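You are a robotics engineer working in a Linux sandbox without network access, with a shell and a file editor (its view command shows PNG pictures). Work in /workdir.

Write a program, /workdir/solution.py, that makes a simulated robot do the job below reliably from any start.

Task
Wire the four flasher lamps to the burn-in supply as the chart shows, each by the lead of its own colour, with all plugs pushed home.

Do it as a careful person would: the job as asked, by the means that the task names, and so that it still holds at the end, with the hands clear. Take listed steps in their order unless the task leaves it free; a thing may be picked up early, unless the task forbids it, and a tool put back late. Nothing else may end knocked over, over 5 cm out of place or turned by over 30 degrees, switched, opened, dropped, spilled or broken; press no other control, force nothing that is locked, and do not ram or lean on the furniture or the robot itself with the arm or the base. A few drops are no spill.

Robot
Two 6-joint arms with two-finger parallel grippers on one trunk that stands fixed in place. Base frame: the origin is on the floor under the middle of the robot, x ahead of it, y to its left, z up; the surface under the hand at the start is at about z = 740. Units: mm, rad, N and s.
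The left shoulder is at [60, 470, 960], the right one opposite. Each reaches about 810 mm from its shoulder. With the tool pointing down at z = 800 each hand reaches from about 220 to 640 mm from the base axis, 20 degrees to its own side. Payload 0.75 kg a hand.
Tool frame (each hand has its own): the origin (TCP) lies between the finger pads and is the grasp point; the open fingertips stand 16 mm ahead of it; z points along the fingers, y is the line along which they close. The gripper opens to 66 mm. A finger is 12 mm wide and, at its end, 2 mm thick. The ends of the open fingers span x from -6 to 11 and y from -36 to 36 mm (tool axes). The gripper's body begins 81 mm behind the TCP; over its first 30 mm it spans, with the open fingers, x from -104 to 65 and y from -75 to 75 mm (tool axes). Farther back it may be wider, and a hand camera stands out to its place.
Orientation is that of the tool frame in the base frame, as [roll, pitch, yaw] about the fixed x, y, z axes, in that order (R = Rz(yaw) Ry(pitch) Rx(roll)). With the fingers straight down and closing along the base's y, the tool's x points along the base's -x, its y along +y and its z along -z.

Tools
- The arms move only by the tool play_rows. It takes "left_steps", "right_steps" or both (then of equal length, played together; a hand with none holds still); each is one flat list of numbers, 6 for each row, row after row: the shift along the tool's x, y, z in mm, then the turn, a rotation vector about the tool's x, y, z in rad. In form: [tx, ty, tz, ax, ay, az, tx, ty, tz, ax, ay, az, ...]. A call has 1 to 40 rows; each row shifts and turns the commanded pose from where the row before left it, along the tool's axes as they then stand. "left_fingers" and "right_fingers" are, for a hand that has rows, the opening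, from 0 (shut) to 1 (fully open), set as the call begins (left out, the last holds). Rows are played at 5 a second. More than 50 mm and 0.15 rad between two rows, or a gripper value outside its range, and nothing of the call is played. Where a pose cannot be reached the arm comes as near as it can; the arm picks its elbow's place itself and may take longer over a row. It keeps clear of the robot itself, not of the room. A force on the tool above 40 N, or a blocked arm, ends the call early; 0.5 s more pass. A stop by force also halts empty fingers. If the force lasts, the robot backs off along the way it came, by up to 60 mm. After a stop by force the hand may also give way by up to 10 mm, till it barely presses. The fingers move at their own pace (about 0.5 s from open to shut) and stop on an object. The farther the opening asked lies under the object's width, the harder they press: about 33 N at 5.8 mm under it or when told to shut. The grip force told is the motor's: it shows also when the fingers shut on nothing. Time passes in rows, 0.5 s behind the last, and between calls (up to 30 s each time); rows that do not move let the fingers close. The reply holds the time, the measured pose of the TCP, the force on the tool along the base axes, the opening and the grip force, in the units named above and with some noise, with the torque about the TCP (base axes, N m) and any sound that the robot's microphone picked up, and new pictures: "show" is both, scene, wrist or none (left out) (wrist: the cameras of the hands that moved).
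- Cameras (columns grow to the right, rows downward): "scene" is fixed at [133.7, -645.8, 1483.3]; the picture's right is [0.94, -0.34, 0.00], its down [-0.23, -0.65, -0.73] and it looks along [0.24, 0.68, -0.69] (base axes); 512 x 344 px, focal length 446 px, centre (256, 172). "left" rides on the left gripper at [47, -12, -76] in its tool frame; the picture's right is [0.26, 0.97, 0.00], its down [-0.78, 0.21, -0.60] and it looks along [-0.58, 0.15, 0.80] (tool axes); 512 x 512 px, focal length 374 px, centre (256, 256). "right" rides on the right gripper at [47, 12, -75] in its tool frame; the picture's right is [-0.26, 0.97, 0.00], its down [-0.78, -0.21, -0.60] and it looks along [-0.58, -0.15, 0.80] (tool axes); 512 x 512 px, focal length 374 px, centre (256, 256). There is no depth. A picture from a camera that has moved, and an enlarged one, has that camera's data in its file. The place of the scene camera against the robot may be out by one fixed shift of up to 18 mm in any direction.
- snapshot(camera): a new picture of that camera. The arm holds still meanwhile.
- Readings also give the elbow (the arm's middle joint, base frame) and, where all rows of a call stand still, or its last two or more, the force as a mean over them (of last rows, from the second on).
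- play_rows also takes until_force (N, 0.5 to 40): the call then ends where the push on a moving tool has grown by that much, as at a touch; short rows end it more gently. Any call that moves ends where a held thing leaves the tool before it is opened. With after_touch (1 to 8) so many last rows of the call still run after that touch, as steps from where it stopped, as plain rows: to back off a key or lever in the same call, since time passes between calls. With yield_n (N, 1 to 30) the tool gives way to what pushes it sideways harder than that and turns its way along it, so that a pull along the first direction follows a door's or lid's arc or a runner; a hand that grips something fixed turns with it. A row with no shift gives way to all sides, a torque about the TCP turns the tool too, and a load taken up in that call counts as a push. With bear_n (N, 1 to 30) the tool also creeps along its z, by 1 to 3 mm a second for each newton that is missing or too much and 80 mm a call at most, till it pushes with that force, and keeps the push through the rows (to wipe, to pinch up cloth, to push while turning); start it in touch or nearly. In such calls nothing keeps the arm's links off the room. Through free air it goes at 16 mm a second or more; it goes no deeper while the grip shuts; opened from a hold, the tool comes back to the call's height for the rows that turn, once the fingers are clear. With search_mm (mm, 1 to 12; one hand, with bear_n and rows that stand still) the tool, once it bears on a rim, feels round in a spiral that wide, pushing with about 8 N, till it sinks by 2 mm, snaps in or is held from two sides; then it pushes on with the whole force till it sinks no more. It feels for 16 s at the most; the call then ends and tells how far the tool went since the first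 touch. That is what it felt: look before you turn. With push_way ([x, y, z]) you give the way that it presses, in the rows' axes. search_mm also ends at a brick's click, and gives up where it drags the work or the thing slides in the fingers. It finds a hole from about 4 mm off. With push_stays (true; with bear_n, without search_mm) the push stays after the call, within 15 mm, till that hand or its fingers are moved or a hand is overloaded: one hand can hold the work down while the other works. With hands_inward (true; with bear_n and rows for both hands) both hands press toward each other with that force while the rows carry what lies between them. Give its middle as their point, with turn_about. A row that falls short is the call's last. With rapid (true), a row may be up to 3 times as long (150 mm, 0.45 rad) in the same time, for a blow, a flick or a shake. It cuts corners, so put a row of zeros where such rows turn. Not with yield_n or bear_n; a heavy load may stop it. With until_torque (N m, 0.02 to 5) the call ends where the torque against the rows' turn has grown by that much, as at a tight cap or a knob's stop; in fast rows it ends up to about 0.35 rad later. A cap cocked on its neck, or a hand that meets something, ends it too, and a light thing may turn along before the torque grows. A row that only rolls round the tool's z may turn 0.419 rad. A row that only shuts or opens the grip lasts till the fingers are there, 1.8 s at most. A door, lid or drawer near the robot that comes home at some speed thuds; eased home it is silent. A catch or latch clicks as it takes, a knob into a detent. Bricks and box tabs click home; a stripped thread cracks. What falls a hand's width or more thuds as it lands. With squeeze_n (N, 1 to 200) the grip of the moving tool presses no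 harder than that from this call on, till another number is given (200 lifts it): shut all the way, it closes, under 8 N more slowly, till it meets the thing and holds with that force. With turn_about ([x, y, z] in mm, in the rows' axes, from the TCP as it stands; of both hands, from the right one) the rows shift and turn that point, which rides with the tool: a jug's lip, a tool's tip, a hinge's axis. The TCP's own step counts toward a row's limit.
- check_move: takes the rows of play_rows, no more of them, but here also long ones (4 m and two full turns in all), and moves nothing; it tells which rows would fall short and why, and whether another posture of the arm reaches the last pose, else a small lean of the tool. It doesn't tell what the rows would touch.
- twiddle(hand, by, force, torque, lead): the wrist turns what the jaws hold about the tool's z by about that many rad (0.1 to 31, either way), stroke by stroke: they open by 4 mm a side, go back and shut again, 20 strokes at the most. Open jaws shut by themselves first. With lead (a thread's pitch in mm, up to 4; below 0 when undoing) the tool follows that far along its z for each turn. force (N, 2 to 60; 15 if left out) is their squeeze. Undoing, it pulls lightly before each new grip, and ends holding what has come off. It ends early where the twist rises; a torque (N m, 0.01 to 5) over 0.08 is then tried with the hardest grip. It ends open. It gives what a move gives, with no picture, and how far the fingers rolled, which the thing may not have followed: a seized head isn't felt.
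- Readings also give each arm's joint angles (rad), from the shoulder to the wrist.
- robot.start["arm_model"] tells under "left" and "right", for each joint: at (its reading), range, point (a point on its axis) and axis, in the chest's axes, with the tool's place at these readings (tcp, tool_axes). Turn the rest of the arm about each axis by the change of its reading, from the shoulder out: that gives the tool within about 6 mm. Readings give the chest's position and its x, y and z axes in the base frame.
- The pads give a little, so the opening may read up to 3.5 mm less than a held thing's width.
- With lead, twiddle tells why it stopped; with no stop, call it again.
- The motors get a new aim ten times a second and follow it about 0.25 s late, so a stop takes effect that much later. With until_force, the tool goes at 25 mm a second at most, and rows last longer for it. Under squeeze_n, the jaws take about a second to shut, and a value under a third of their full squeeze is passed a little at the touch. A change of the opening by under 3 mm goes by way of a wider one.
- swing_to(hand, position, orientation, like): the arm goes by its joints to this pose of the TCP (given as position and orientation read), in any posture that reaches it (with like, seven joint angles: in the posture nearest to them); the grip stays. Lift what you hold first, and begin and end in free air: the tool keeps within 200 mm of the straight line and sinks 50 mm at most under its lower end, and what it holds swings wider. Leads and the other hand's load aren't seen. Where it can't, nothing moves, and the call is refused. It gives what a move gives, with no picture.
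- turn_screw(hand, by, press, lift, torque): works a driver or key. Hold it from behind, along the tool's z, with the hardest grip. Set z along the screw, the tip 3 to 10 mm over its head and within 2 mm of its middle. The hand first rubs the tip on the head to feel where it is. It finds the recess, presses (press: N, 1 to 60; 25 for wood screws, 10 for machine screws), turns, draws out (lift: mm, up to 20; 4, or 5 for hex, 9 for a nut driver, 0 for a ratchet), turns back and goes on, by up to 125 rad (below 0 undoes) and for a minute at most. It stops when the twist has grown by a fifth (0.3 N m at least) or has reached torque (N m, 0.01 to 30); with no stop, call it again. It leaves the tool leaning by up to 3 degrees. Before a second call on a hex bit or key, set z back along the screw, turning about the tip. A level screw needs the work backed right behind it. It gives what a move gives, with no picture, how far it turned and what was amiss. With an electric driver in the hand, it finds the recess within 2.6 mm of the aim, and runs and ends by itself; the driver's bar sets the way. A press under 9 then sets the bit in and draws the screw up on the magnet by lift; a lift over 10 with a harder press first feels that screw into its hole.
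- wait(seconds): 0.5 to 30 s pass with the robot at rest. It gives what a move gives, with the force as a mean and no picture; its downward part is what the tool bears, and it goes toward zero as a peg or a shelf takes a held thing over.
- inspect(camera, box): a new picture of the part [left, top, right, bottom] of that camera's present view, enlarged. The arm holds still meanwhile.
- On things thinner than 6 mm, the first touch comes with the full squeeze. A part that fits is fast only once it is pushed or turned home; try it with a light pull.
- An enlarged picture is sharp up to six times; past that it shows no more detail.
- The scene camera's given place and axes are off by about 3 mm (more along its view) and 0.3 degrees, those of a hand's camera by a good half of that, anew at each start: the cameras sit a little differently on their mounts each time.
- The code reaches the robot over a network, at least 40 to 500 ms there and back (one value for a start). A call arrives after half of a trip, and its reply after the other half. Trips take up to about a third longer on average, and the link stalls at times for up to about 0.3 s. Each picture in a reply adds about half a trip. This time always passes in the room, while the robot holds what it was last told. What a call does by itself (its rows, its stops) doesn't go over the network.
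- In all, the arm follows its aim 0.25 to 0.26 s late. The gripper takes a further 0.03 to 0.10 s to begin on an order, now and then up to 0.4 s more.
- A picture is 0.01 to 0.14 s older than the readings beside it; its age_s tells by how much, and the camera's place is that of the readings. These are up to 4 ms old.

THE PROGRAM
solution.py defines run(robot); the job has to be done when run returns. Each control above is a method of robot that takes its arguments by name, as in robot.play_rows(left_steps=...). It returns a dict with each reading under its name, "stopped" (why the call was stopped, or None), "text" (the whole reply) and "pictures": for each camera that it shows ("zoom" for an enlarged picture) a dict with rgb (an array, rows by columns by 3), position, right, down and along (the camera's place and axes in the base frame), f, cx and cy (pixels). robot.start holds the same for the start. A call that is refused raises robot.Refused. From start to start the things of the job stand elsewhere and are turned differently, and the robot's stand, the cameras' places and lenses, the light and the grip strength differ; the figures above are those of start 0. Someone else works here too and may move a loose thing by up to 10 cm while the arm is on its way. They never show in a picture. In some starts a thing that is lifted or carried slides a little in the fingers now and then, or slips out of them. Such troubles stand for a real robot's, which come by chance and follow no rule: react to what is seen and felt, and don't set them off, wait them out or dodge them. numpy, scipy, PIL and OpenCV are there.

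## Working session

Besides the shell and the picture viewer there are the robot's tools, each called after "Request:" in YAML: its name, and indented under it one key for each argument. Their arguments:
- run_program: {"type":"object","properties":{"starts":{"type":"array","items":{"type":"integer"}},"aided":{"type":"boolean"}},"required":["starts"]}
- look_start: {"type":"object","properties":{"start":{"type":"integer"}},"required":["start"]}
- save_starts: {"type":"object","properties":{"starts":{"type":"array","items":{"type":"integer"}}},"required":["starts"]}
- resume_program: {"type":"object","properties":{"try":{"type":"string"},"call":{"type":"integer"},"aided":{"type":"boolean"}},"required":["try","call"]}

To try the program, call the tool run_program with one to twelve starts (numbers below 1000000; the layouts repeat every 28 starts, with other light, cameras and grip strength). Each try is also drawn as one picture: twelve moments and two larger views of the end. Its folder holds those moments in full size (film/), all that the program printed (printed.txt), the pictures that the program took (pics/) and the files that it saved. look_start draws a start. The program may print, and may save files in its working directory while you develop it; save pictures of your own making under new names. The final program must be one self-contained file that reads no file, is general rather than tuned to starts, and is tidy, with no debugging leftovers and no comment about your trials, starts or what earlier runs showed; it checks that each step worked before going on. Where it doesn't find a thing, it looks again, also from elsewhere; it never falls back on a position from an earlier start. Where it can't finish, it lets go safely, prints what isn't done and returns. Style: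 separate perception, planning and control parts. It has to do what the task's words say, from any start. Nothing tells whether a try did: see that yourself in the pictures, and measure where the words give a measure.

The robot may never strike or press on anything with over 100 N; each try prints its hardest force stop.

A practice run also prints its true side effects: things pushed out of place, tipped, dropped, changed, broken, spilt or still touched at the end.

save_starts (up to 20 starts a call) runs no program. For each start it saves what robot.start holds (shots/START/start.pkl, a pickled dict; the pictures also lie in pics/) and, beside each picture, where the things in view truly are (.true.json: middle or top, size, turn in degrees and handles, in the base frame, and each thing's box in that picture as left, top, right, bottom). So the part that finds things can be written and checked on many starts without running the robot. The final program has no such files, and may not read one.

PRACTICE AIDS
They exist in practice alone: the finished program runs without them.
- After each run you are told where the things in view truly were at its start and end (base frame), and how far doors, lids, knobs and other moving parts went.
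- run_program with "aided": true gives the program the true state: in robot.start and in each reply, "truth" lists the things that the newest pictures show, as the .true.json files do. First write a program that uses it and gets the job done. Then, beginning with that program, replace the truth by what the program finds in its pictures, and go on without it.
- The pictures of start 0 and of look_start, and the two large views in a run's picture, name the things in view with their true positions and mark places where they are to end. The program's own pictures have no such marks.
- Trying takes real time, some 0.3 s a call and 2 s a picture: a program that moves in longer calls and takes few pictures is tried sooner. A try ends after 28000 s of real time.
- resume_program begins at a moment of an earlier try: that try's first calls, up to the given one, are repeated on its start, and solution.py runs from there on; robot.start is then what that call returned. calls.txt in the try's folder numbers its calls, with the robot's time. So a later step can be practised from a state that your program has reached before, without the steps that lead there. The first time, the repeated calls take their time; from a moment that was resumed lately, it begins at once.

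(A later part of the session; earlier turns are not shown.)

```bash
cd /workdir; cat src/k_plan.py src/m_arm.py
```

```text
# ======================================================================================
# Planning
# ======================================================================================

GRIP_DEPTH = 12.5    # how far ahead of the TCP a plug's axis lies between the fingers
CARRY_HEIGHT = 62.0
HAND_LIFT = 115.0    # raised by this, an empty hand passes over supply and lamps
LEAD_SPAN = 290.0    # how far a plug may be taken from its lead's other plug
AIRBORNE = 105.0    # so far from the fronts, the cable of a plug that is in hangs above the table
ARC = np.array([[0, 1], [-37, 1], [-100, 0.72], [-160, 0.4], [-195, 0]])    # a wired lead: x, and its share of the span
REGRIP_COST = 1.6


def mirrored(side, x, y, z, yaw, tilt):
    """A pose of the left hand, or its mirror image for the right one."""
    sign = 1 if side == "left" else -1
    return Pose([x, sign * y, z], tool_axes(sign * yaw, tilt))


def viewpoints(model, side, target, distances, count, taken):
    """Tool poses that look at a target, from postures unlike each other and those taken."""
    sign, options, taken = (1 if side == "left" else -1), [], list(taken)
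    for yaw, tilt, roll, distance in itertools.product(np.linspace(-1.1, 1.1, 9), (-0.1, 0.15, 0.4, 0.65),
                                                       np.linspace(-0.5, 0.5, 5), distances):
        axes = tool_axes(yaw, tilt, roll)
        pose = Pose(target - axes @ model.mount.to_world([0, 0, distance]), axes)
        in_base = model.base.inv() * pose
        x, y, z = in_base.to_world(hand_points(66)).T
        if (np.all(z > TABLE_GUESS + np.where(x > 420, 150, 90)) and in_base.p[0] > 220 and sign * in_base.p[1] > -30
                and model.margin(pose) > 0.12):
            options.append((model.joints_for(pose), pose))
    for _ in range(min(count, len(options))):
        q, pose = max(options, key=lambda option: min(
            np.linalg.norm((option[0] - other) * [2, 1.5, 1.5, 1, 1.5, 0.6]) for other in taken))
        taken.append(q)
        yield pose


@dataclass
class Hold:
    """A way to take a lead: by the plug's body, or by its cable."""
    side: str
    place: Pose
    tool: Pose
    on_body: bool
    name: tuple
    cost: float


@dataclass
class Move:
    """Take a plug by this hold and bring it to this pose: into a socket, or onto the table."""
    plug: Plug
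    hold: Hold
    goal: Pose
    socket: Socket
    cost: float


def tool_on(place, tilt, lean, depth):
    """The tool pose with the fingers on both sides of a place's x axis."""
    axes = tool_axes(place.yaw, tilt, lean)
    return Pose(place.p - depth * axes[:, 2], axes)


USUAL_HOLD = tool_on(Pose([-GRIP_BACK, 0, 0]), 0.35, 0, GRIP_DEPTH).inv()    # a plug's pose in the tool frame


class Planner:
    """Chooses the next move in the bench frame, from what the arms can reach and what lies in the way."""

    def __init__(self, models, sockets):
        self.models, self.sockets = models, sockets
        self.failures, self.cleared = Counter(), Counter()
        self.errand, self.laid = None, []    # the socket being worked toward, and where its plug has been laid

    def forget_failures(self, colour):
        """Holds that failed are worth a new try once their lead lies differently."""
        self.failures = Counter({name: count for name, count in self.failures.items() if name[0] != colour})

    def obstacles(self, but=None):
        """Boxes, as their low and high corners, round the supply, the lamps and the plugs that are in."""
        boxes = [((0, -96, 0), (160, 96, 85))]
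        for socket in self.sockets:
            x, y, z = socket.point
            if socket.kind == "lamp":
                boxes += [((x, y - 30, 0), (x + 60, y + 30, 59)), ((x + 6, y - 24, 59), (x + 54, y + 24, 108))]
            if socket.filled and socket is not but:
                boxes.append(((x - PLUG_BOOT, y - 7, z - 7), (x, y + 7, z + 7)))
        return np.array(boxes, float)

    def clearance(self, tool, opening, but=None):
        points, boxes = tool.to_world(hand_points(opening))[:, None], self.obstacles(but)
        return np.linalg.norm(np.maximum(np.maximum(boxes[:, 0] - points, points - boxes[:, 1]), 0), axis=2).min()

    def strain(self, side, tools):
        """The cost of these poses for an arm: small well within its reach, endless beyond it."""
        margin = min(self.models[side].margin(tool) for tool in tools)
        return np.inf if margin < 0.01 else max(0.0, 0.2 - margin) * 4

    def table_cost(self, side, tool, opening):
        """The cost of coming down to the table in this pose."""
        cost = self.strain(side, [tool, tool.shifted(HAND_LIFT * UP)])
        if cost < np.inf:
            clearance = min(self.clearance(tool.shifted(height * UP), opening) for height in (0, 15, 30, 50, 75))
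            cost += np.inf if clearance < 2 else max(0.0, 8 - clearance) * 0.2
        return cost

    def body_holds(self, plug, table, tilts):
        place = place_on(plug.pose, GRIP_BACK)
        for side, tilt, lean in itertools.product(SIDES if plug.share else (), tilts, (0, -0.22, 0.22)):
            tool, name = tool_on(place, tilt, lean, GRIP_DEPTH), (plug.colour, "body", side)
            cost = (self.table_cost(side, tool, 24) + abs(tilt - 0.35) + 4 * abs(lean)
                    + 8 * table.crossing(plug.colour, place) + 2 * self.failures[name])
            if cost < np.inf:
                yield Hold(side, place, tool, True, name, cost)

    def cable_holds(self, plug, table):
        places = [place_on(plug.pose, 32)] + list(table.cable_behind(plug))[1::2]
        for k, place in list(enumerate(places))[0 if plug.share else 1:]:
            for side, tilt, lean in itertools.product(SIDES, (0, 0.3, -0.3), (0, -0.25, 0.25, -0.5, 0.5)):
                tool, name = tool_on(place, tilt, lean, 14 if k else 13), (plug.colour, k, side)
                cost = (self.table_cost(side, tool, 16) + 2 + 0.4 * k + 2 * abs(tilt) + 2 * abs(lean)
                        + 8 * table.crossing(plug.colour, place) + 2 * self.failures[name])
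                if cost < np.inf:
                    yield Hold(side, place, tool, False, name, cost)

    def way_in(self, side, held, socket):
        """The best roll for a plug held like this to go into a socket, with its cost."""
        best = (0.0, np.inf)
        for roll in np.linspace(-0.6, 0.6, 13):
            tools = [Pose(socket.point + offset, rot_x(roll)) * held.inv()
                     for offset in ((3, 0, 0), (-25, 0, 0), (-80, 0, CARRY_HEIGHT - SOCKET_HEIGHT))]
            cost = self.strain(side, tools) + 3 * roll ** 2
            if cost < best[1]:
                clearance = self.clearance(tools[0].shifted([-3, 0, 0]), 18, socket)
                cost += np.inf if clearance < 2 else max(0.0, 5 - clearance) * 0.2
                best = min(best, (roll, cost), key=lambda option: option[1])
        return best

    def turn_cost(self, side, first, second):
        """Grows with the hand's turn between two poses, which would curl the lead if it went the long way round."""
        start, end = (self.models[side].joints_for(tool) for tool in (first, second))
        yaws = np.unwrap([self.models[side].tool(start + (end - start) * k / 4).yaw for k in range(5)])
        return 0.2 * abs(yaws[-1] - yaws[0]) + 4 * (abs(yaws[-1] - yaws[0]) > np.pi)

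    def direct(self, plug, socket, table):
        """The best move that puts a plug into a socket with one hand; None if there is none."""
        best = None
        for hold in sorted(self.body_holds(plug, table, (0.35, 0.5, 0.65)), key=lambda hold: hold.cost):
            if best and best.cost < hold.cost:
                break
            held = held_by(hold.tool, plug.pose)
            roll, cost = self.way_in(hold.side, held, socket)
            if cost < np.inf:
                goal = Pose(socket.point, rot_x(roll))
                cost += hold.cost + self.turn_cost(hold.side, hold.tool, goal * held.inv())
                if not best or cost < best.cost:
                    best = Move(plug, hold, goal, socket, cost)
        return best

    def partner(self, socket):
        return next(other for other in self.sockets if other.colour == socket.colour and other is not socket)

    def room_left(self, socket, points):
        """How far these points of the table stay clear of the cable that will come with a plug in this socket."""
        other = self.partner(socket)
        x = np.arange(0, ARC[-1, 0], -3.0)
        if socket.kind == "lamp" or other.filled:
            middle, half = (socket.point[1] + other.point[1]) / 2, (socket.point[1] - other.point[1]) / 2
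            y = half * np.interp(-x, -ARC[:, 0], ARC[:, 1])
            x, y = np.tile(x, 2), middle + np.r_[y, -y]
        else:
            x = x[x > 25 - AIRBORNE]
            y = socket.point[1]
        needed = np.interp(-x, (AIRBORNE - 40, AIRBORNE + 20), (42, 20))
        return np.min(np.hypot(points[..., :1] - x, points[..., 1:2] - y) - needed, -1)

    def anchor(self, plug, plugs):
        """Where the other end of a plug's lead is."""
        ends = [socket.point - [PLUG_BOOT, 0, 0] for socket in self.sockets
                if socket.colour == plug.colour and socket.filled]
        return ends[0] if ends else (mate_of(plug, plugs) or plug).pose.p

    def spots(self, plug, socket, table, anchor, onward):
        """Free places on the table for a plug, with their costs, the cheapest first.

        Onward, they lie on the plug's way to the socket; else they are clear of the cable that will come there.
        """
        x, y, yaw = (axis.ravel() for axis in np.meshgrid(np.arange(-235, 1 - AIRBORNE, 13.0), np.arange(-285, 286, 15.0),
                                                          np.linspace(-1.75, 1.75, 11)))
        points, along = np.stack([x, y, np.full_like(x, PLUG_HALF)], 1), np.stack([np.cos(yaw), np.sin(yaw), 0 * x], 1)
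        grips, way = points - GRIP_BACK * along, np.linalg.norm(points - plug.pose.p, axis=1)
        room = np.min([table.at(table.room, points + s * along) for s in (6, -8, -22, -36)], 0)
        cost = (0.5 * (np.abs(wrap(yaw - plug.pose.yaw)) + np.abs(yaw) - abs(plug.pose.yaw)) + 0.2 * np.abs(yaw)
                + 0.1 * np.maximum(0, 28 - room) + 0.02 * np.maximum(0, -200 - grips[:, 0]))
        fit = (room > 14) & (grips[:, 0] > -240) & (np.linalg.norm(points - 40 * along - anchor, axis=1) < LEAD_SPAN)
        if onward:
            cost += 0.002 * (way + np.linalg.norm(points - socket.point, axis=1)
                             - np.linalg.norm(plug.pose.p - socket.point))
        else:
            cost += 0.008 * way
            fit &= (self.room_left(socket, grips) > 12) & (way > (25 if plug.share else 70))
        for before in self.laid:
            cost += 0.6 * (np.linalg.norm(points - before, axis=1) < 45)
        return [(Pose(points[k], rot_z(yaw[k])), cost[k]) for k in np.flatnonzero(fit)[np.argsort(cost[fit])]]

    def to_table(self, plug, socket, table, anchor, onward, bound=np.inf):
        """The best move, if cheaper than bound, that lays a plug down: where a hand can take it onward, or aside."""
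        holds = sorted([*self.body_holds(plug, table, (0.35, 0.6, 0.1, -0.2)), *self.cable_holds(plug, table)],
                       key=lambda hold: hold.cost)
        holds = list({hold.name: hold for hold in reversed(holds)}.values())[::-1][:6]
        last_leg = {side: self.way_in(side, USUAL_HOLD, socket)[1] if onward else 0.0 for side in SIDES}
        best = None
        for spot, spot_cost in self.spots(plug, socket, table, anchor, onward)[:1500] if holds else []:
            if REGRIP_COST + spot_cost + min(hold.cost for hold in holds) + min(last_leg.values()) >= bound:
                break
            next_cost = min(last_leg[side] + self.strain(side, [(spot * USUAL_HOLD.inv()).shifted(HAND_LIFT * UP)])
                            for side in SIDES)
            for hold in holds:
                cost = REGRIP_COST + spot_cost + next_cost + hold.cost
                if cost < bound:
                    tool = spot * place_on(plug.pose, 0).inv() * hold.tool
                    cost += self.table_cost(hold.side, tool, 24)
                    if cost < bound and (cost := cost + self.turn_cost(hold.side, hold.tool, tool)) < bound:
                        best, bound = Move(plug, hold, spot, None, cost), cost
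        return best

    def best_move(self, plug, socket, table, anchor):
        """Straight into the socket, or by way of the table where that is much easier."""
        direct = self.direct(plug, socket, table)
        bound = direct.cost - len(self.laid) * (socket is self.errand) if direct else np.inf
        if bound < REGRIP_COST:
            return direct
        return self.to_table(plug, socket, table, anchor, plug.share > 0, bound) or direct

    def in_the_way(self, plug, socket, plugs):
        """The other plugs on which the cable would come to lie, those nearest to the fronts first."""
        dragged = mate_of(plug, plugs) if socket.kind == "lamp" else None
        others = [other for other in plugs if other not in (plug, dragged) and self.cleared[other.colour] < 4
                  and self.room_left(socket, other.pose.to_world([-GRIP_BACK, 0, 0])) < 0]
        return sorted(others, key=lambda other: -other.pose.p[0])

    def delay(self, plug, socket, plugs, buried):
        """A cost that sets the order: top leads before those under them, and those near the fronts before others."""
        other, mate = self.partner(socket), mate_of(plug, plugs)
        cost = 4 * (plug.colour in buried) + sum(0.7 + 3 * (p.colour in buried) for p in self.in_the_way(plug, socket, plugs))
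        if socket is self.errand and (not self.laid or np.linalg.norm(plug.pose.p - self.laid[-1]) < 80):
            cost -= 4
        if other.filled:
            return cost + 2.5
        begun = sum(s.filled and not self.partner(s).filled for s in self.sockets)
        cost += 1 + begun + 1.5 * (socket.kind == "lamp") - max(plug.pose.p[0], (mate or plug).pose.p[0]) / 40
        if mate:
            springs_to_edge = mate.pose.p[0] < min(-165, plug.pose.p[0] - 10)
            cost += 6 * crosses_itself(plug, mate, socket, other) + 4 * springs_to_edge
        return cost

    def next_move(self, plugs, table):
        """The cheapest move that brings the job on, or one that first clears a plug out of that move's way."""
        waiting = {socket.colour for socket in self.sockets if not socket.filled}
        buried = {lower for lower, upper in table.overlaps() if upper in waiting}
        tasks = sorted([(self.delay(plug, socket, plugs, buried), plug, socket) for plug in plugs
                        for socket in self.sockets if socket.colour == plug.colour and not socket.filled],
                       key=lambda task: task[0])
        log('tasks', [(round(float(d), 1), p.colour[0], int(p.pose.p[0]), s.kind[0]) for d, p, s in tasks[:5]])
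        best, least = None, np.inf
        for delay, plug, socket in tasks:
            move = self.best_move(plug, socket, table, self.anchor(plug, plugs)) if delay < least else None
            if move and delay + move.cost / 2 < least:
                best, least = (move, socket), delay + move.cost / 2
        if best is None:
            return None
        move, socket = best
        if socket is not self.errand:
            self.errand, self.laid = socket, []
        for other in self.in_the_way(move.plug, socket, plugs):
            aside = self.to_table(other, socket, table, self.anchor(other, plugs), False, 9.0)
            if aside:
                self.cleared[other.colour] += 1
                return aside
        if move.socket is None:
            self.laid.append(move.goal.p)
        return move


def mate_of(plug, plugs):
    return next((other for other in plugs if other.colour == plug.colour and other is not plug), None)


def place_on(plug, back):
    """The level frame on the axis of a lying plug, so far behind its front face."""
    x, y, z = plug.to_world([-back, 0, 0])
    return Pose([x, y, max(z, PLUG_HALF - 1)], rot_z(plug.yaw))


def held_by(tool, plug):
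    """A plug's pose in the frame of the tool that shuts on it: the fingers centre it and turn its sides to theirs."""
    seen = tool.inv() * plug
    along = unit(seen.R[:, 0] * [1, 0, 1])
    return Pose(seen.p * [1, 0, 1], np.array([along, [0, 1, 0], np.cross(along, [0, 1, 0])]).T)


def crosses_itself(plug, mate, socket, other):
    """Whether a lead would end in a curl with this plug in this socket and its mate in the other."""
    on_left = np.cross(plug.pose.R[:, 0] + mate.pose.R[:, 0], plug.pose.p - mate.pose.p)[2] > 0
    return on_left != (socket.point[1] > other.point[1])


# ======================================================================================
# Control: one arm
# ======================================================================================

class Failed(Exception):
    """A step did not work; the message says which."""


class Arm:
    """Moves one soft arm through true poses, and keeps track of the aim that its rows add to."""

    FULL_OPENING = 66.0
    FRICTION = np.array([0.004, 0.013, 0.006, 0.002, 0.002, 0.003])
    RESOLUTION = np.array([0.0008, 0.0012, 0.0015, 0.003, 0.002, 0.004])    # the least turn worth asking for
    LEARNING = np.array([0.9, 1.0, 0.9, 0.7, 0.7, 0.7])
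    STIFFNESS = np.array([90.0, 265.0, 227.0, 40.0, 60.0, 10.0])    # N m per rad

    def __init__(self, robot, side):
        self.robot, self.side = robot, side
        start = robot.start
        self.kin = Kinematics(start["arm_model"][side], start["chest position"])
        self.read(start)
        self.aim = self.q.copy()
        self.bias = np.zeros(6)
        self.gains = np.ones(3)
        self.model = ArmModel(self.kin, self.kin.forward(self.q).inv() * pose_of(start["pictures"][side]))
        self.lookout = self.kin.inverse(mirrored(side, 325, 290, 1065, -1.68, -0.3))

    def read(self, reply):
        side = self.side
        self.reply = reply
        self.reading = Pose(reply[side + "_position"],
                            Rotation.from_euler("xyz", reply[side + "_orientation"]).as_matrix())
        q = self.kin.inverse(self.reading)
        self.q = np.array(reply[side + "_joint angles"])[Kinematics.JOINTS] if q is None else q
        self.width = reply[side + "_gripper_width"]
        self.force = np.array(reply.get(side + "_mean force", reply[side + "_force"]), float)

    @property
    def pose(self):
        return self.model.tool(self.q)

    def view_of(self, reply, name):
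        """A reply's picture at its true pose. The picture's own axes give the newest angles of the wrist."""
        if self.side + "_position" in reply:
            self.read(reply)
        view = View(reply["pictures"][name], self.side, self.q, self.gains)
        axes = view.pose.R @ self.model.mount.R.T
        q = self.kin.inverse(Pose(self.reading.p + self.kin.hand * (axes - self.reading.R)[:, 2], axes))
        if q is not None:
            view.q = self.q = q
        view.pose = self.model.camera(view.q)
        for sign, shift in itertools.product((1, -1), ((2, 0, 2), (-2, -2, 2))):
            view.hide(self.pose.to_world(finger_points(self.width, sign) + np.multiply(shift, [1, sign, 1])))
        return view

    def look(self):
        return self.view_of(self.robot.snapshot(camera=self.side), self.side)

    def zoom(self, point, span):
        """An enlarged picture that covers span mm around a point."""
        lens = self.robot.start["pictures"][self.side]
        size = lens["rgb"].shape[0]
        x, y, z = self.model.camera(self.q).to_local(point)
        half = int(np.clip(lens["f"] * span / max(z, 30) / 2, size / 12, size / 2))
        u, v = np.clip(np.array([lens["cx"], lens["cy"]]) + lens["f"] * np.array([x, y]) / max(z, 30), half, size - half)
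        box = [int(u) - half, int(v) - half, int(u) + half, int(v) + half]
        return self.view_of(self.robot.inspect(camera=self.side, box=box), "zoom")

    def send(self, rows, opening=None, **options):
        options[self.side + "_steps"] = [float(x) for row in rows for x in row]
        if opening is not None:
            options[self.side + "_fingers"] = float(np.clip(opening / self.FULL_OPENING, 0, 1))
        try:
            self.read(self.robot.play_rows(**options))
        except self.robot.Refused as refusal:
            self.aim = self.q.copy()
            raise Failed(f"a move of the {self.side} arm was refused: {refusal}") from None
        if self.reply["stopped"] or any("out of reach" in key for key in self.reply):
            self.aim = self.q.copy()
            log('STOP', self.pose.p, self.force, self.width)
            raise Failed(f"the {self.side} arm was stopped: {self.reply['stopped'] or 'out of reach'}")

    def play(self, aims, rest=1, **options):
        """Leads the aim through these postures, in rows as long as they may be."""
        path = [self.aim]
        for aim in aims:
            path += self.joint_path(path[-1], aim, 48.0, 0.145)
        poses = [self.kin.forward(aim) for aim in path]
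        steps = [before.inv() * after for before, after in zip(poses, poses[1:])]
        rows = [np.r_[step.p, log_rot(step.R)] for step in steps] + [np.zeros(6)] * rest
        self.aim = path[-1]
        for first in range(0, len(rows), 40):
            self.send(rows[first:first + 40], **options)

    def joint_path(self, start, goal, shift, turn):
        """Even steps to the goal, each within this shift and turn of the tool."""
        count = 1
        while True:
            path = [start + (goal - start) * k / count for k in range(count + 1)]
            poses = [self.kin.forward(q) for q in path]
            need = max(max(np.linalg.norm(b.p - a.p) / shift, np.linalg.norm(log_rot(a.R.T @ b.R)) / turn)
                       for a, b in zip(poses, poses[1:]))
            if need <= 1:
                return path[1:]
            count = max(count + 1, int(count * need))

    def posture(self, pose):
        q = self.model.joints_for(pose)
        if self.kin.margin(q) < -0.07:
            raise Failed(f"the {self.side} hand can't reach a pose on its way")
        return q

    def line(self, start, pose, step):
        """Postures that take the tool straight to a pose, turning it as the joints would on their own way there."""
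        origin, postures = self.model.tool(start).p, self.joint_path(start, self.posture(pose), step, 0.11)
        for k, q in enumerate(postures, 1):
            straight = self.model.joints_for(Pose(origin + (pose.p - origin) * k / len(postures), self.model.tool(q).R))
            fit = self.kin.margin(straight) > min(0, self.kin.margin(q)) and np.abs(straight - q).max() < 0.6
            yield straight if fit else q

    def move(self, *poses, step=30.0, **options):
        """Through true poses. Each joint is aimed ahead by its friction and by the sag it last showed."""
        start, aims = self.q, []
        at, lag, way = self.q, self.aim - self.q, np.zeros(6)
        for pose in poses:
            for q in self.line(at, pose, step):
                turns = np.abs(q - at) > self.RESOLUTION
                way = np.where(turns, np.sign(q - at), way)
                lag = np.where(turns, self.bias + way * self.friction(q), lag)
                aims.append(q + lag)
                at = q
        self.play(aims, **options)
        gain = 1.0 if np.abs(at - start)[:3].max() > 0.1 else 0.6
        self.bias += gain * self.LEARNING * np.clip(at - self.q, -0.015, 0.015) * (way != 0)

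    def press(self, pose, point, force):
        """Aims at a pose, and beyond it by what the soft joints need for that point to push with this force.

        The arm is several times stiffer along its reach than across it, so a plain shift would push askew.
        """
        q = self.posture(pose)
        way = np.sign(self.posture(pose.shifted(np.asarray(force) / 20)) - q)
        aim = q + self.bias + way * self.friction(q) + self.model.torques(q, point, force) / self.STIFFNESS
        self.play(self.joint_path(self.aim, aim, 9.0, 0.11), rest=2)

    def friction(self, q):
        """By how much each turning joint trails its aim; the shoulder's share grows with the reach."""
        reach = np.hypot(*(self.kin.chain(q)[1][3] - self.kin.shoulder)[:2])
        return self.FRICTION * [1, reach / 500, 1, 1, 1, 1]

    def withdraw(self):
        """Opens the hand and takes it to its lookout, high over its own half of the table."""
        self.move(self.model.tool(self.lookout), step=42.0, opening=self.FULL_OPENING, rest=2)

    def grip(self, opening, rows=3, **options):
        self.send([np.zeros(6)] * rows, opening, **options)
        return self.width
```

```bash
cd /workdir; cat src/f_table.py src/d_plug.py src/c_colour.py; cat hooks.py sh.py ed.py build.sh
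```

```text
# ======================================================================================
# Perception: the leads on the table
# ======================================================================================

@dataclass(eq=False)
class Plug:
    """A loose plug. With no share of its outline seen, it only stands for one, at the end of its cable."""
    colour: str
    pose: Pose
    share: float = 0.0


def patch(xs, ys):
    """Points that fill a level rectangle."""
    return box_points(xs, ys, (0, 0), 3.0)[::2]


def both_sides(xs, ys):
    return np.vstack([patch(xs, ys), patch(xs, ys) * [1, -1, 1]])


def shows_empty(views, socket):
    """Whether these views show no plug before a socket."""
    points = socket.point + patch((-22, -4), (-3, 3))
    shares = [sample(view.colour(socket.colour), view.project(points)).mean()
              for view in views if view.sees(points).all()]
    return max(shares, default=1.0) < 0.2


def seated_plug(views, socket):
    """The plug in a socket as these views show it: its pose, and the share of its outline that fits."""
    return fit_plug(views, socket.colour, Pose(socket.point, rot_x(socket.roll)), (4, 1.5, 1.5, 0.3, 0.05, 0.05))


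def find_cable(view, colour, place):
    """A place on a cable, shifted across it to where a close view shows it; None if that shows no cable there."""
    x, y = np.meshgrid(np.arange(-5, 6.0), np.arange(-10, 10.1, 0.5))
    shares = sample(view.colour(colour), view.project(place.to_world(np.stack([x, y, 0 * x], -1)))).mean(1)
    shares = ndimage.gaussian_filter1d(shares, 3)
    return place * Pose([0, y[shares.argmax(), 0], 0]) if shares.max() > 0.35 else None


def tape_marks(layer):
    """Where a colour forms a band across the table that is wider than a cable, as the tape round the bay does."""
    wide = ndimage.maximum_filter(ndimage.minimum_filter(layer, 6), 5)
    return ndimage.maximum_filter(ndimage.uniform_filter(wide, (161, 1)) > 0.45, (169, 9))


class Table:
    """A plan of the table in the bench frame, a pixel to the mm, with a layer for each lead's colour."""

    CORNER, SIZE = np.array([-380, -520]), (392, 1040)

    def __init__(self, views, sockets):
        self.views = views
        for view, socket in itertools.product(views, sockets):
            if socket.filled:
                view.hide(socket.point + box_points((-PLUG_BOOT, 0), (-9, 9), (-9, 9)))
        x, y = np.indices(self.SIZE) + self.CORNER[:, None, None]
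        self.grid = np.stack([x, y, np.full(self.SIZE, PLUG_HALF)], -1)
        self.bay = (x < -12) & (np.abs(y) < 360)
        layers, self.seen = mosaic(views, self.grid, UP, lambda view: [view.colour(c) for c in COLOURS])
        self.unmarked = np.array([~tape_marks(layer) for layer in layers])
        layers = layers * self.unmarked
        self.layers = dict(zip(COLOURS, layers))
        cables = np.clip(ndimage.uniform_filter(layers, (0, 3, 3)) / 0.35, 0, 1)    # thin things show paler
        self.cables = dict(zip(COLOURS, cables))
        self.room = ndimage.distance_transform_edt(self.seen & (cables.max(0) < 0.4))

    def at(self, image, points):
        cells = np.clip(np.rint(points[..., :2] - self.CORNER).astype(int), 0, np.array(self.SIZE) - 1)
        return image[cells[..., 0], cells[..., 1]]

    def plug_guesses(self, colour):
        """Poses where a block of this colour has a thin tail, and bare table ahead and at its sides."""
        layer = ndimage.uniform_filter(self.layers[colour], 3)
        middles = self.grid[::2, ::2][ndimage.uniform_filter(layer, 7)[::2, ::2] > 0.55]
        body, tail = patch((-10, 10), (-4, 4)), patch((-32, -14), (-1, 1))
        bare = patch((17, 22), (-4, 4)), both_sides((-10, 10), (11, 14)), both_sides((-30, -22), (6, 9))
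        yaws, scores = np.linspace(-np.pi, np.pi, 36, endpoint=False), []
        for yaw in yaws:
            body_share, tail_share, *spilt = (self.at(layer, middles[:, None] + part @ rot_z(yaw).T).mean(1)
                                              for part in (body, tail, *bare))
            scores.append(0.7 * body_share + 0.3 * tail_share - np.max(spilt, 0))
        scores = np.array(scores)
        for _ in range(5):
            if scores.size == 0 or scores.max() < 0.4:
                return
            turn, place = np.unravel_index(scores.argmax(), scores.shape)
            yield Pose(middles[place] + 12 * heading(yaws[turn]), rot_z(yaws[turn]))
            alike = np.cos(yaws - yaws[turn]) > -0.5
            scores[np.ix_(alike, np.linalg.norm(middles - middles[place], axis=1) < 16)] = 0

    def plugs(self, colour, count, phantoms):
        """Up to so many loose plugs of a colour, the surest first, but for those known as phantoms."""
        fits = [Plug(colour, *fit_lying_plug(self.views, colour, guess)) for guess in self.plug_guesses(colour)]
        found, spine = [], patch((-PLUG_TAPER, 0), (0, 0))
        for plug in sorted(fits, key=lambda fit: -fit.share):
            apart = [np.linalg.norm(other.pose.to_world(spine)[:, None] - plug.pose.to_world(spine), axis=2).min()
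                     for other in found + [other for other in phantoms if other.colour == colour]]
            if plug.share > 0.45 and min(apart, default=np.inf) > 8:
                found.append(plug)
        return found[:count]

    def cable_behind(self, plug):
        """Poses along a plug's cable, 10 mm apart and facing the plug, as far as it can be followed."""
        point, yaw = plug.pose.to_world([-PLUG_BOOT, 0, 0]) * [1, 1, 0], plug.pose.yaw
        for _ in range(10):
            yaws = yaw + np.linspace(-0.7, 0.7, 15)
            probes = point - np.array([heading(y) for y in yaws])[:, None] * np.arange(4, 18, 2)[:, None]
            shares = self.at(self.cables[plug.colour], probes).mean(1) - 0.15 * np.abs(yaws - yaw)
            if shares.max() < 0.3:
                return
            yaw = yaws[shares.argmax()]
            point = point - 10 * heading(yaw)
            yield Pose(point + CABLE_RADIUS * UP, rot_z(yaw))

    def loose_end(self, colour, known_end):
        """A stand-in for a plug that doesn't show, where its cable ends that comes from the known end; or None."""
        cells = self.grid[::3, ::3][(self.bay & (self.cables[colour] > 0.4))[::3, ::3]]
        if len(cells) < 20:
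            return None
        tree = cKDTree(cells)
        graph = tree.sparse_distance_matrix(tree, 24, output_type="coo_matrix").tocsr()
        start = tree.query(np.median(cells, 0) if known_end is None else known_end)[1]
        lengths, before = dijkstra(graph.power(2), indices=start, return_predecessors=True)
        end = back = np.argmax(np.where(np.isfinite(lengths), lengths, -1))
        while before[back] >= 0 and np.linalg.norm(cells[end] - cells[back]) < 25:
            back = before[back]
        if back == end:
            return None
        x, y, _ = cells[end] - cells[back]
        return Plug(colour, Pose(cells[end], rot_z(np.arctan2(y, x))) * Pose([PLUG_BOOT - 5, 0, 0]))

    def overlaps(self):
        """The pairs (lower, upper) of leads where the upper one's colour shows in a gap of the lower one's."""
        ways = np.array([heading(yaw) for yaw in np.linspace(0, np.pi, 12, endpoint=False)])
        counts = Counter()
        for view in self.views:
            shown, *layers = view.drape(self.grid, *[view.colour(c) for c in COLOURS])
            masks = shown & self.bay & self.unmarked & (layers >= np.maximum(np.max(layers, 0), 0.1))
            masks = ndimage.binary_opening(masks, np.ones((1, 2, 2)))
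            for lower, upper in itertools.permutations(range(len(COLOURS)), 2):
                apart = masks[lower] & ~ndimage.maximum_filter(masks[upper], 5)
                points = self.grid[masks[upper] & ndimage.maximum_filter(apart, 25)][:, None]
                spanned = [np.all([self.at(apart, points + way * ways) for way in (-gap - 6, -gap, gap, gap + 6)], 0)
                           for gap in (7, 11, 16)]
                counts[COLOURS[lower], COLOURS[upper]] += int(np.any(spanned, (0, 2)).sum())
        log('overlaps', {a[0] + '<' + b[0]: n for (a, b), n in counts.items() if n})
        return {pair for pair, count in counts.items() if count >= max(8, counts[pair[::-1]] / 3)}

    def crossing(self, colour, place):
        """From 0 to 1, how much of other leads lies where the fingers would shut on this place."""
        points = place.to_world(patch((-10, 10), (-13, 13)))
        return min(1.0, 4 * sum(float(self.at(self.cables[c], points).mean()) for c in COLOURS if c != colour))


# ======================================================================================
# Perception: plugs
# ======================================================================================
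# A plug's frame lies in the middle of the body's front face, with x along the pin and z through a flat side.

PLUG_HALF, PLUG_BODY, PLUG_TAPER, PLUG_BOOT, PIN = 6.0, 21.6, 25.8, 37.0, 9.4
PIN_TIP = np.array([PIN, 0.0, 0.0])
CABLE_RADIUS = 2.2
FRINGE = 0.3    # about how far a coloured area's edge shows inside or outside the true outline
GRIP_BACK = 16.0    # how far behind its front face the body is gripped


def section(x, half, radius):
    """Points round a square with rounded corners, across the plug's axis at x."""
    return [(x, a * (half - radius + radius * np.cos(t)), b * (half - radius + radius * np.sin(t)))
            for a in (-1, 1) for b in (-1, 1) for t in np.linspace(0, np.pi / 2, 5)]


BODY_POINTS = np.array(section(0, 5.4, 2.45) + section(-0.8, PLUG_HALF, 2.65) + section(-PLUG_BODY, PLUG_HALF, 2.65)
                       + section(-PLUG_TAPER, 4.8, 3.1))
BOOT_POINTS = np.array(section(-PLUG_TAPER, 3.75, 3.75) + section(-PLUG_BOOT, 2.5, 2.5))
PIN_POINTS = np.array(section(0, 2.75, 2.75) + section(PIN - 2.4, 2.75, 2.75) + section(PIN, 1.6, 1.6))


def hull_of(view, pose, points):
    """The corners of a convex part's outline: their indices and pixels."""
    pixels = view.project(pose.to_world(points))
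    order = cv2.convexHull(pixels.astype(np.float32), returnPoints=False).ravel()
    return order, pixels[order]


def outline_of(view, pose, points, spacing=0.7):
    """Samples along a convex part's outline: where they are on the part, and the outward normals in the picture."""
    order, corners = hull_of(view, pose, points)
    edges = np.roll(corners, -1, 0) - corners
    lengths = np.linalg.norm(edges, axis=1) + 1e-9
    ends = np.cumsum(lengths)
    places = np.arange(0, ends[-1], spacing * view.f / max(view.depth(pose.p), 20))
    edge = np.searchsorted(ends, places)
    share = (1 - (ends[edge] - places) / lengths[edge])[:, None]
    samples = points[order[edge]] * (1 - share) + points[np.roll(order, -1)[edge]] * share
    normals = edges[edge, ::-1] * [1, -1] / lengths[edge, None]
    inward = np.sum(normals * (corners[edge] - corners.mean(0)), 1) < 0
    return samples, np.where(inward[:, None], -normals, normals)


def plug_outline(view, pose):
    """Outline samples of the coloured body and boot, without those that lie on another part."""
    parts = (BODY_POINTS, BOOT_POINTS, PIN_POINTS)
    hulls = [hull_of(view, pose, part)[1].astype(np.float32) for part in parts]
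    per_mm = view.f / max(view.depth(pose.p), 20)
    from_front = pose.to_local(view.pose.p)[0] > 0
    found = []
    for k, covers in ((0, (1, 2) if from_front else (1,)), (1, (0,))):
        samples, normals = outline_of(view, pose, parts[k])
        pixels = view.project(pose.to_world(samples))
        keep = [all(cv2.pointPolygonTest(hulls[c], tuple(pixel), True) < -0.4 * per_mm for c in covers)
                for pixel in pixels.tolist()]
        keep = np.array(keep) & (samples[:, 0] > 1.5 - PLUG_BOOT) & view.frames(pose.to_world(samples))
        found.append(np.hstack([samples, normals])[keep])
    found = np.vstack(found)
    return found[:, :3], found[:, 3:]


def find_edges(image, pixels, normals, reach, width):
    """Along each normal, the offset and the height of the best step from high inside to low outside."""
    pitch = width / 3
    count = int(np.ceil(reach / pitch))
    offsets = np.arange(-count - 4, count + 5) * pitch
    profiles = sample(image, pixels[:, None] + normals[:, None] * offsets[:, None])
    steps = ndimage.correlate1d(profiles, np.array([1, 1, 1, 0, -1, -1, -1]) / 3, axis=1)[:, 3:-3]
    offsets = offsets[3:-3]
    best = np.argmax((steps * (1 - 0.4 * (offsets / offsets[-1]) ** 2))[:, 1:-1], 1) + 1
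    a, b, c = (steps[np.arange(len(best)), best + k] for k in (-1, 0, 1))
    shift = np.clip(0.5 * (c - a) / np.maximum(2 * b - a - c, 1e-6), -1, 1)
    return offsets[best] + shift * pitch, b


def fit_plug(views, colour, guess, spread, shown=None):
    """Fits a plug's outline in some pictures.

    It may lie about spread (mm and rad, along and about its own axes) from the guess. shown picks the outline's
    samples that count; without it, all do that are clear of the fingers.
    Returns the pose and the share of the outline that meets an edge.
    """
    x, spread, share = np.zeros(7), np.array([*spread, FRINGE]), 0.0
    for reach in (6, 4, 3, 2, 1.5, 1, 0.7):
        pose, edges = guess.nudged(x), []
        for view in views:
            if view.depth(pose.p) < 50:
                continue
            samples, normals = plug_outline(view, pose)
            keep = shown(samples) if shown else view.sees(pose.to_world(samples))
            samples, normals = samples[keep], normals[keep]
            if len(samples) < 30:
                continue
            per_mm = view.f / view.depth(pose.p)
            pixels = view.project(pose.to_world(samples))
            offset, height = find_edges(view.colour(colour), pixels, normals, reach * per_mm + 1,
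                                        max(1.5, 0.3 * reach * per_mm))
            edges.append((view, samples, normals, pixels + offset[:, None] * normals,
                          np.clip(height / 0.4 - 0.3, 0, 1), per_mm))
        if not edges:
            return guess, 0.0

        def misses(values):
            at = guess.nudged(values)
            return np.concatenate([np.sum((view.project(at.to_world(samples)) - targets) * normals, 1) / per_mm
                                   for view, samples, normals, targets, _, per_mm in edges]) + values[6]

        trust = np.concatenate([edge[4] for edge in edges])
        grain = np.concatenate([np.full(len(edge[4]), 0.1 + 0.35 / edge[5]) for edge in edges])
        for _ in range(3):
            miss = misses(x)
            jac = np.array([(misses(x + d) - miss) for d in np.diag(spread) * 0.01]).T / 0.01
            weight = trust / (grain ** 2 + (0.15 * reach) ** 2 + miss ** 2) / 8
            x += spread * np.linalg.solve(jac.T @ (jac * weight[:, None]) + np.eye(7),
                                          -jac.T @ (weight * miss) - x / spread)
        share = float(np.mean(trust * (np.abs(misses(x)) < 0.25 + 2 * grain)))
    return guess.nudged(x), share


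def fit_lying_plug(views, colour, guess):
    return fit_plug(views, colour, guess, (5, 5, 1.5, 0.25, 0.08, 0.2))


def fit_held_plug(view, colour, guess, askew):
    """The plug between the fingers, which may have slid or tipped, or be askew: held by two of its edges.

    The finger near the camera hides one side. The pose leaves out the turn about the pin.
    """
    far_side = 1 if view.side == "left" else -1
    best = (guess, 0.0)
    for slid, sunk, tipped in itertools.product((0, -7, 7), (0, -5, 5), (0, -0.3, 0.3)):
        for twist in (-0.6, 0.6) if askew else (0,):
            start = guess * Pose([slid - GRIP_BACK, 0, sunk], rot_y(tipped) @ rot_x(twist)) * Pose([GRIP_BACK, 0, 0])
            pose, share = fit_plug([view], colour, start, (4, 2, 4, 0.15 if askew else 0.02, 0.12, 0.025),
                                   lambda samples: (far_side * (samples @ rot_x(twist)[1]) > -3) | (samples[:, 0] < -23))
            if share > best[1]:
                best = (Pose(pose.p, aligned(guess.R, pose.R[:, 0])), share)
        if best[1] > 0.65:
            break
    return best


def aligned(axes, along):
    """These axes after the least turn that lays their x along a direction."""
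    across = unit(np.cross(axes[:, 2], along))
    return np.array([along, across, np.cross(along, across)]).T


HUES = {"red": (0, 20), "yellow": (48, 20), "green": (135, 38), "blue": (222, 22)}    # middle and half-width, degrees


def white_gains(pictures):
    """Channel gains that make the brightest unclipped surface, the chart's paper, white."""
    pixels = np.concatenate([rgb[::4, ::4].reshape(-1, 3) for rgb in pictures]).astype(float)
    pixels = pixels[pixels.max(1) < 250]
    paper = np.median(pixels[pixels.min(1) >= np.percentile(pixels.min(1), 94)], 0)
    return (paper.mean() / paper).astype(np.float32)


def colour_share(hsv, colour):
    """From 0 to 1, how surely each pixel shows a lead's colour."""
    middle, half = HUES[colour]
    off = np.abs((hsv[..., 0] - middle + 180) % 360 - 180)
    strength = hsv[..., 1] * hsv[..., 2] / (hsv[..., 2] + 0.05)
    return np.clip((half + 6 - off) / 12, 0, 1) * np.clip((strength - 0.22) / 0.36, 0, 1)


"""dev-only hooks, injected into core"""
import sys,pickle,time; sys.path.insert(0,'/workdir')
import core,dev
from dev import *
np.set_printoptions(precision=1)
TIMES=open('times.txt','a'); LOG=open('log.txt','a'); N=[0]; CALLS=[0]; T0=time.time()
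def log(*a): print(*[round(x,2) if isinstance(x,float) else x for x in a],file=LOG,flush=True)
def keep(name,view,pose=None,hole=None):
    N[0]+=1; im=view.rgb.copy()
    if pose is not None: im=draw_plug(view,pose,im)
    if hole is not None:
        t=np.linspace(0,6.3,30); cv2.polylines(im,[np.int32(view.project(hole+np.stack([0*t,4.6*np.cos(t),4.6*np.sin(t)],1)))],True,(255,128,0))
    Image.fromarray(im[::-1,::-1]).save(f'k{N[0]:03d}_{name}.jpg',quality=88)
    view.layers.clear(); pickle.dump((view,pose,hole),open(f'k{N[0]:03d}_{name}.pkl','wb'))
def checkpoint(job):
    st={s:{k:v for k,v in a.__dict__.items() if k not in('robot','reply')} for s,a in job.arms.items()}
    rest={k:v for k,v in job.__dict__.items() if k!='arms'}
    pickle.dump((st,rest,job.arms['left'].robot.start),open(f'ck_{CALLS[0]}.pkl','wb'))
def note_table(job,table,plugs,move):
    N[0]+=1; im=draw_table(table,plugs,[move.goal] if move else [])
    Image.fromarray(im).save(f'k{N[0]:03d}_table.jpg',quality=85)
    for v in table.views: v.layers.clear()
    pickle.dump((table.views,job.sockets,job.planner),open(f'k{N[0]:03d}_table.pkl','wb')); checkpoint(job)
    log(f'== k{N[0]} call {CALLS[0]} t {time.time()-T0:.0f}',' '.join(f'{p.colour[0]}({p.pose.p[0]:.0f},{p.pose.p[1]:.0f},{p.pose.yaw*57.3:.0f}|{p.share:.2f})' for p in plugs))
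    if move: log('MOVE',move.plug.colour,move.plug.pose.p,move.hold.name,round(move.hold.cost,1),'->',move.socket.kind if move.socket else (move.goal.p,round(move.goal.yaw*57.3)),'cost',round(move.cost,1))
def hprint(*a): log('PRINT',*a); print(*a)
for f in (log,keep,checkpoint,note_table): setattr(core,f.__name__,f)
core.print=hprint
class Counting:
    def __init__(s,r,start=None): s._r=r; s.start=start or r.start; s.Refused=r.Refused
    def __getattr__(s,k):
        f=getattr(s._r,k)
        def g(**kw):
            t=time.time(); r=f(**kw); CALLS[0]+=1; print(CALLS[0],k,round(time.time()-t,1),round(t-T0),r.get('time_s'),kw.get('show'),file=TIMES,flush=True)
            e={k:v for k,v in extra(r).items() if k not in('stops so far','taken') and 'times;' not in k and v!='snap'}
            if e: log('   !!',CALLS[0],e)
            return r
        return g
def resume(robot,path):
    st,rest,start=pickle.load(open(path,'rb')); CALLS[0]=int(path.split('_')[-1][:-4])
    job=core.Job(Counting(robot,start))
    for s in st: job.arms[s].__dict__.update(st[s])
    job.__dict__.update(rest); job.planner.models={s:a.model for s,a in job.arms.items()}
    return job
"""contact sheet: sh.py run pattern [cols size] [from to]"""
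import sys,glob,re; from dev import *
run=sys.argv[1]; pat=sys.argv[2]; cols=int(sys.argv[3]) if len(sys.argv)>3 else 4; size=int(sys.argv[4]) if len(sys.argv)>4 else 320
lo,hi=(int(sys.argv[5]),int(sys.argv[6])) if len(sys.argv)>6 else (0,999)
fs=[f for f in sorted(glob.glob(f'runs/{run}/k*_{pat}.jpg')) if lo<=int(re.search(r'/k(\d+)',f)[1])<=hi]
ims=[np.array(Image.open(f).convert('RGB')) for f in fs]
if pat=='table': ims=[i[:330,130:910] for i in ims]
save(ims,cols,size,flip=False,labels=[f.split('/')[1][4:]+' '+f.split('/')[-1][:4] for f in fs])
def sub(path,*pairs):
    s=open(path).read()
    for a,b in zip(pairs[::2],pairs[1::2]):
        assert s.count(a)==1,(path,a,s.count(a))
        s=s.replace(a,b)
    open(path,'w').write(s)
def cut(path,start,end,new):
    s=open(path).read(); i=s.index(start); j=s.index(end,i) if end else len(s)
    open(path,'w').write(s[:i]+new+s[j:])
#!/bin/bash
cd /workdir; cat src/[a-y]_*.py > core.py
```

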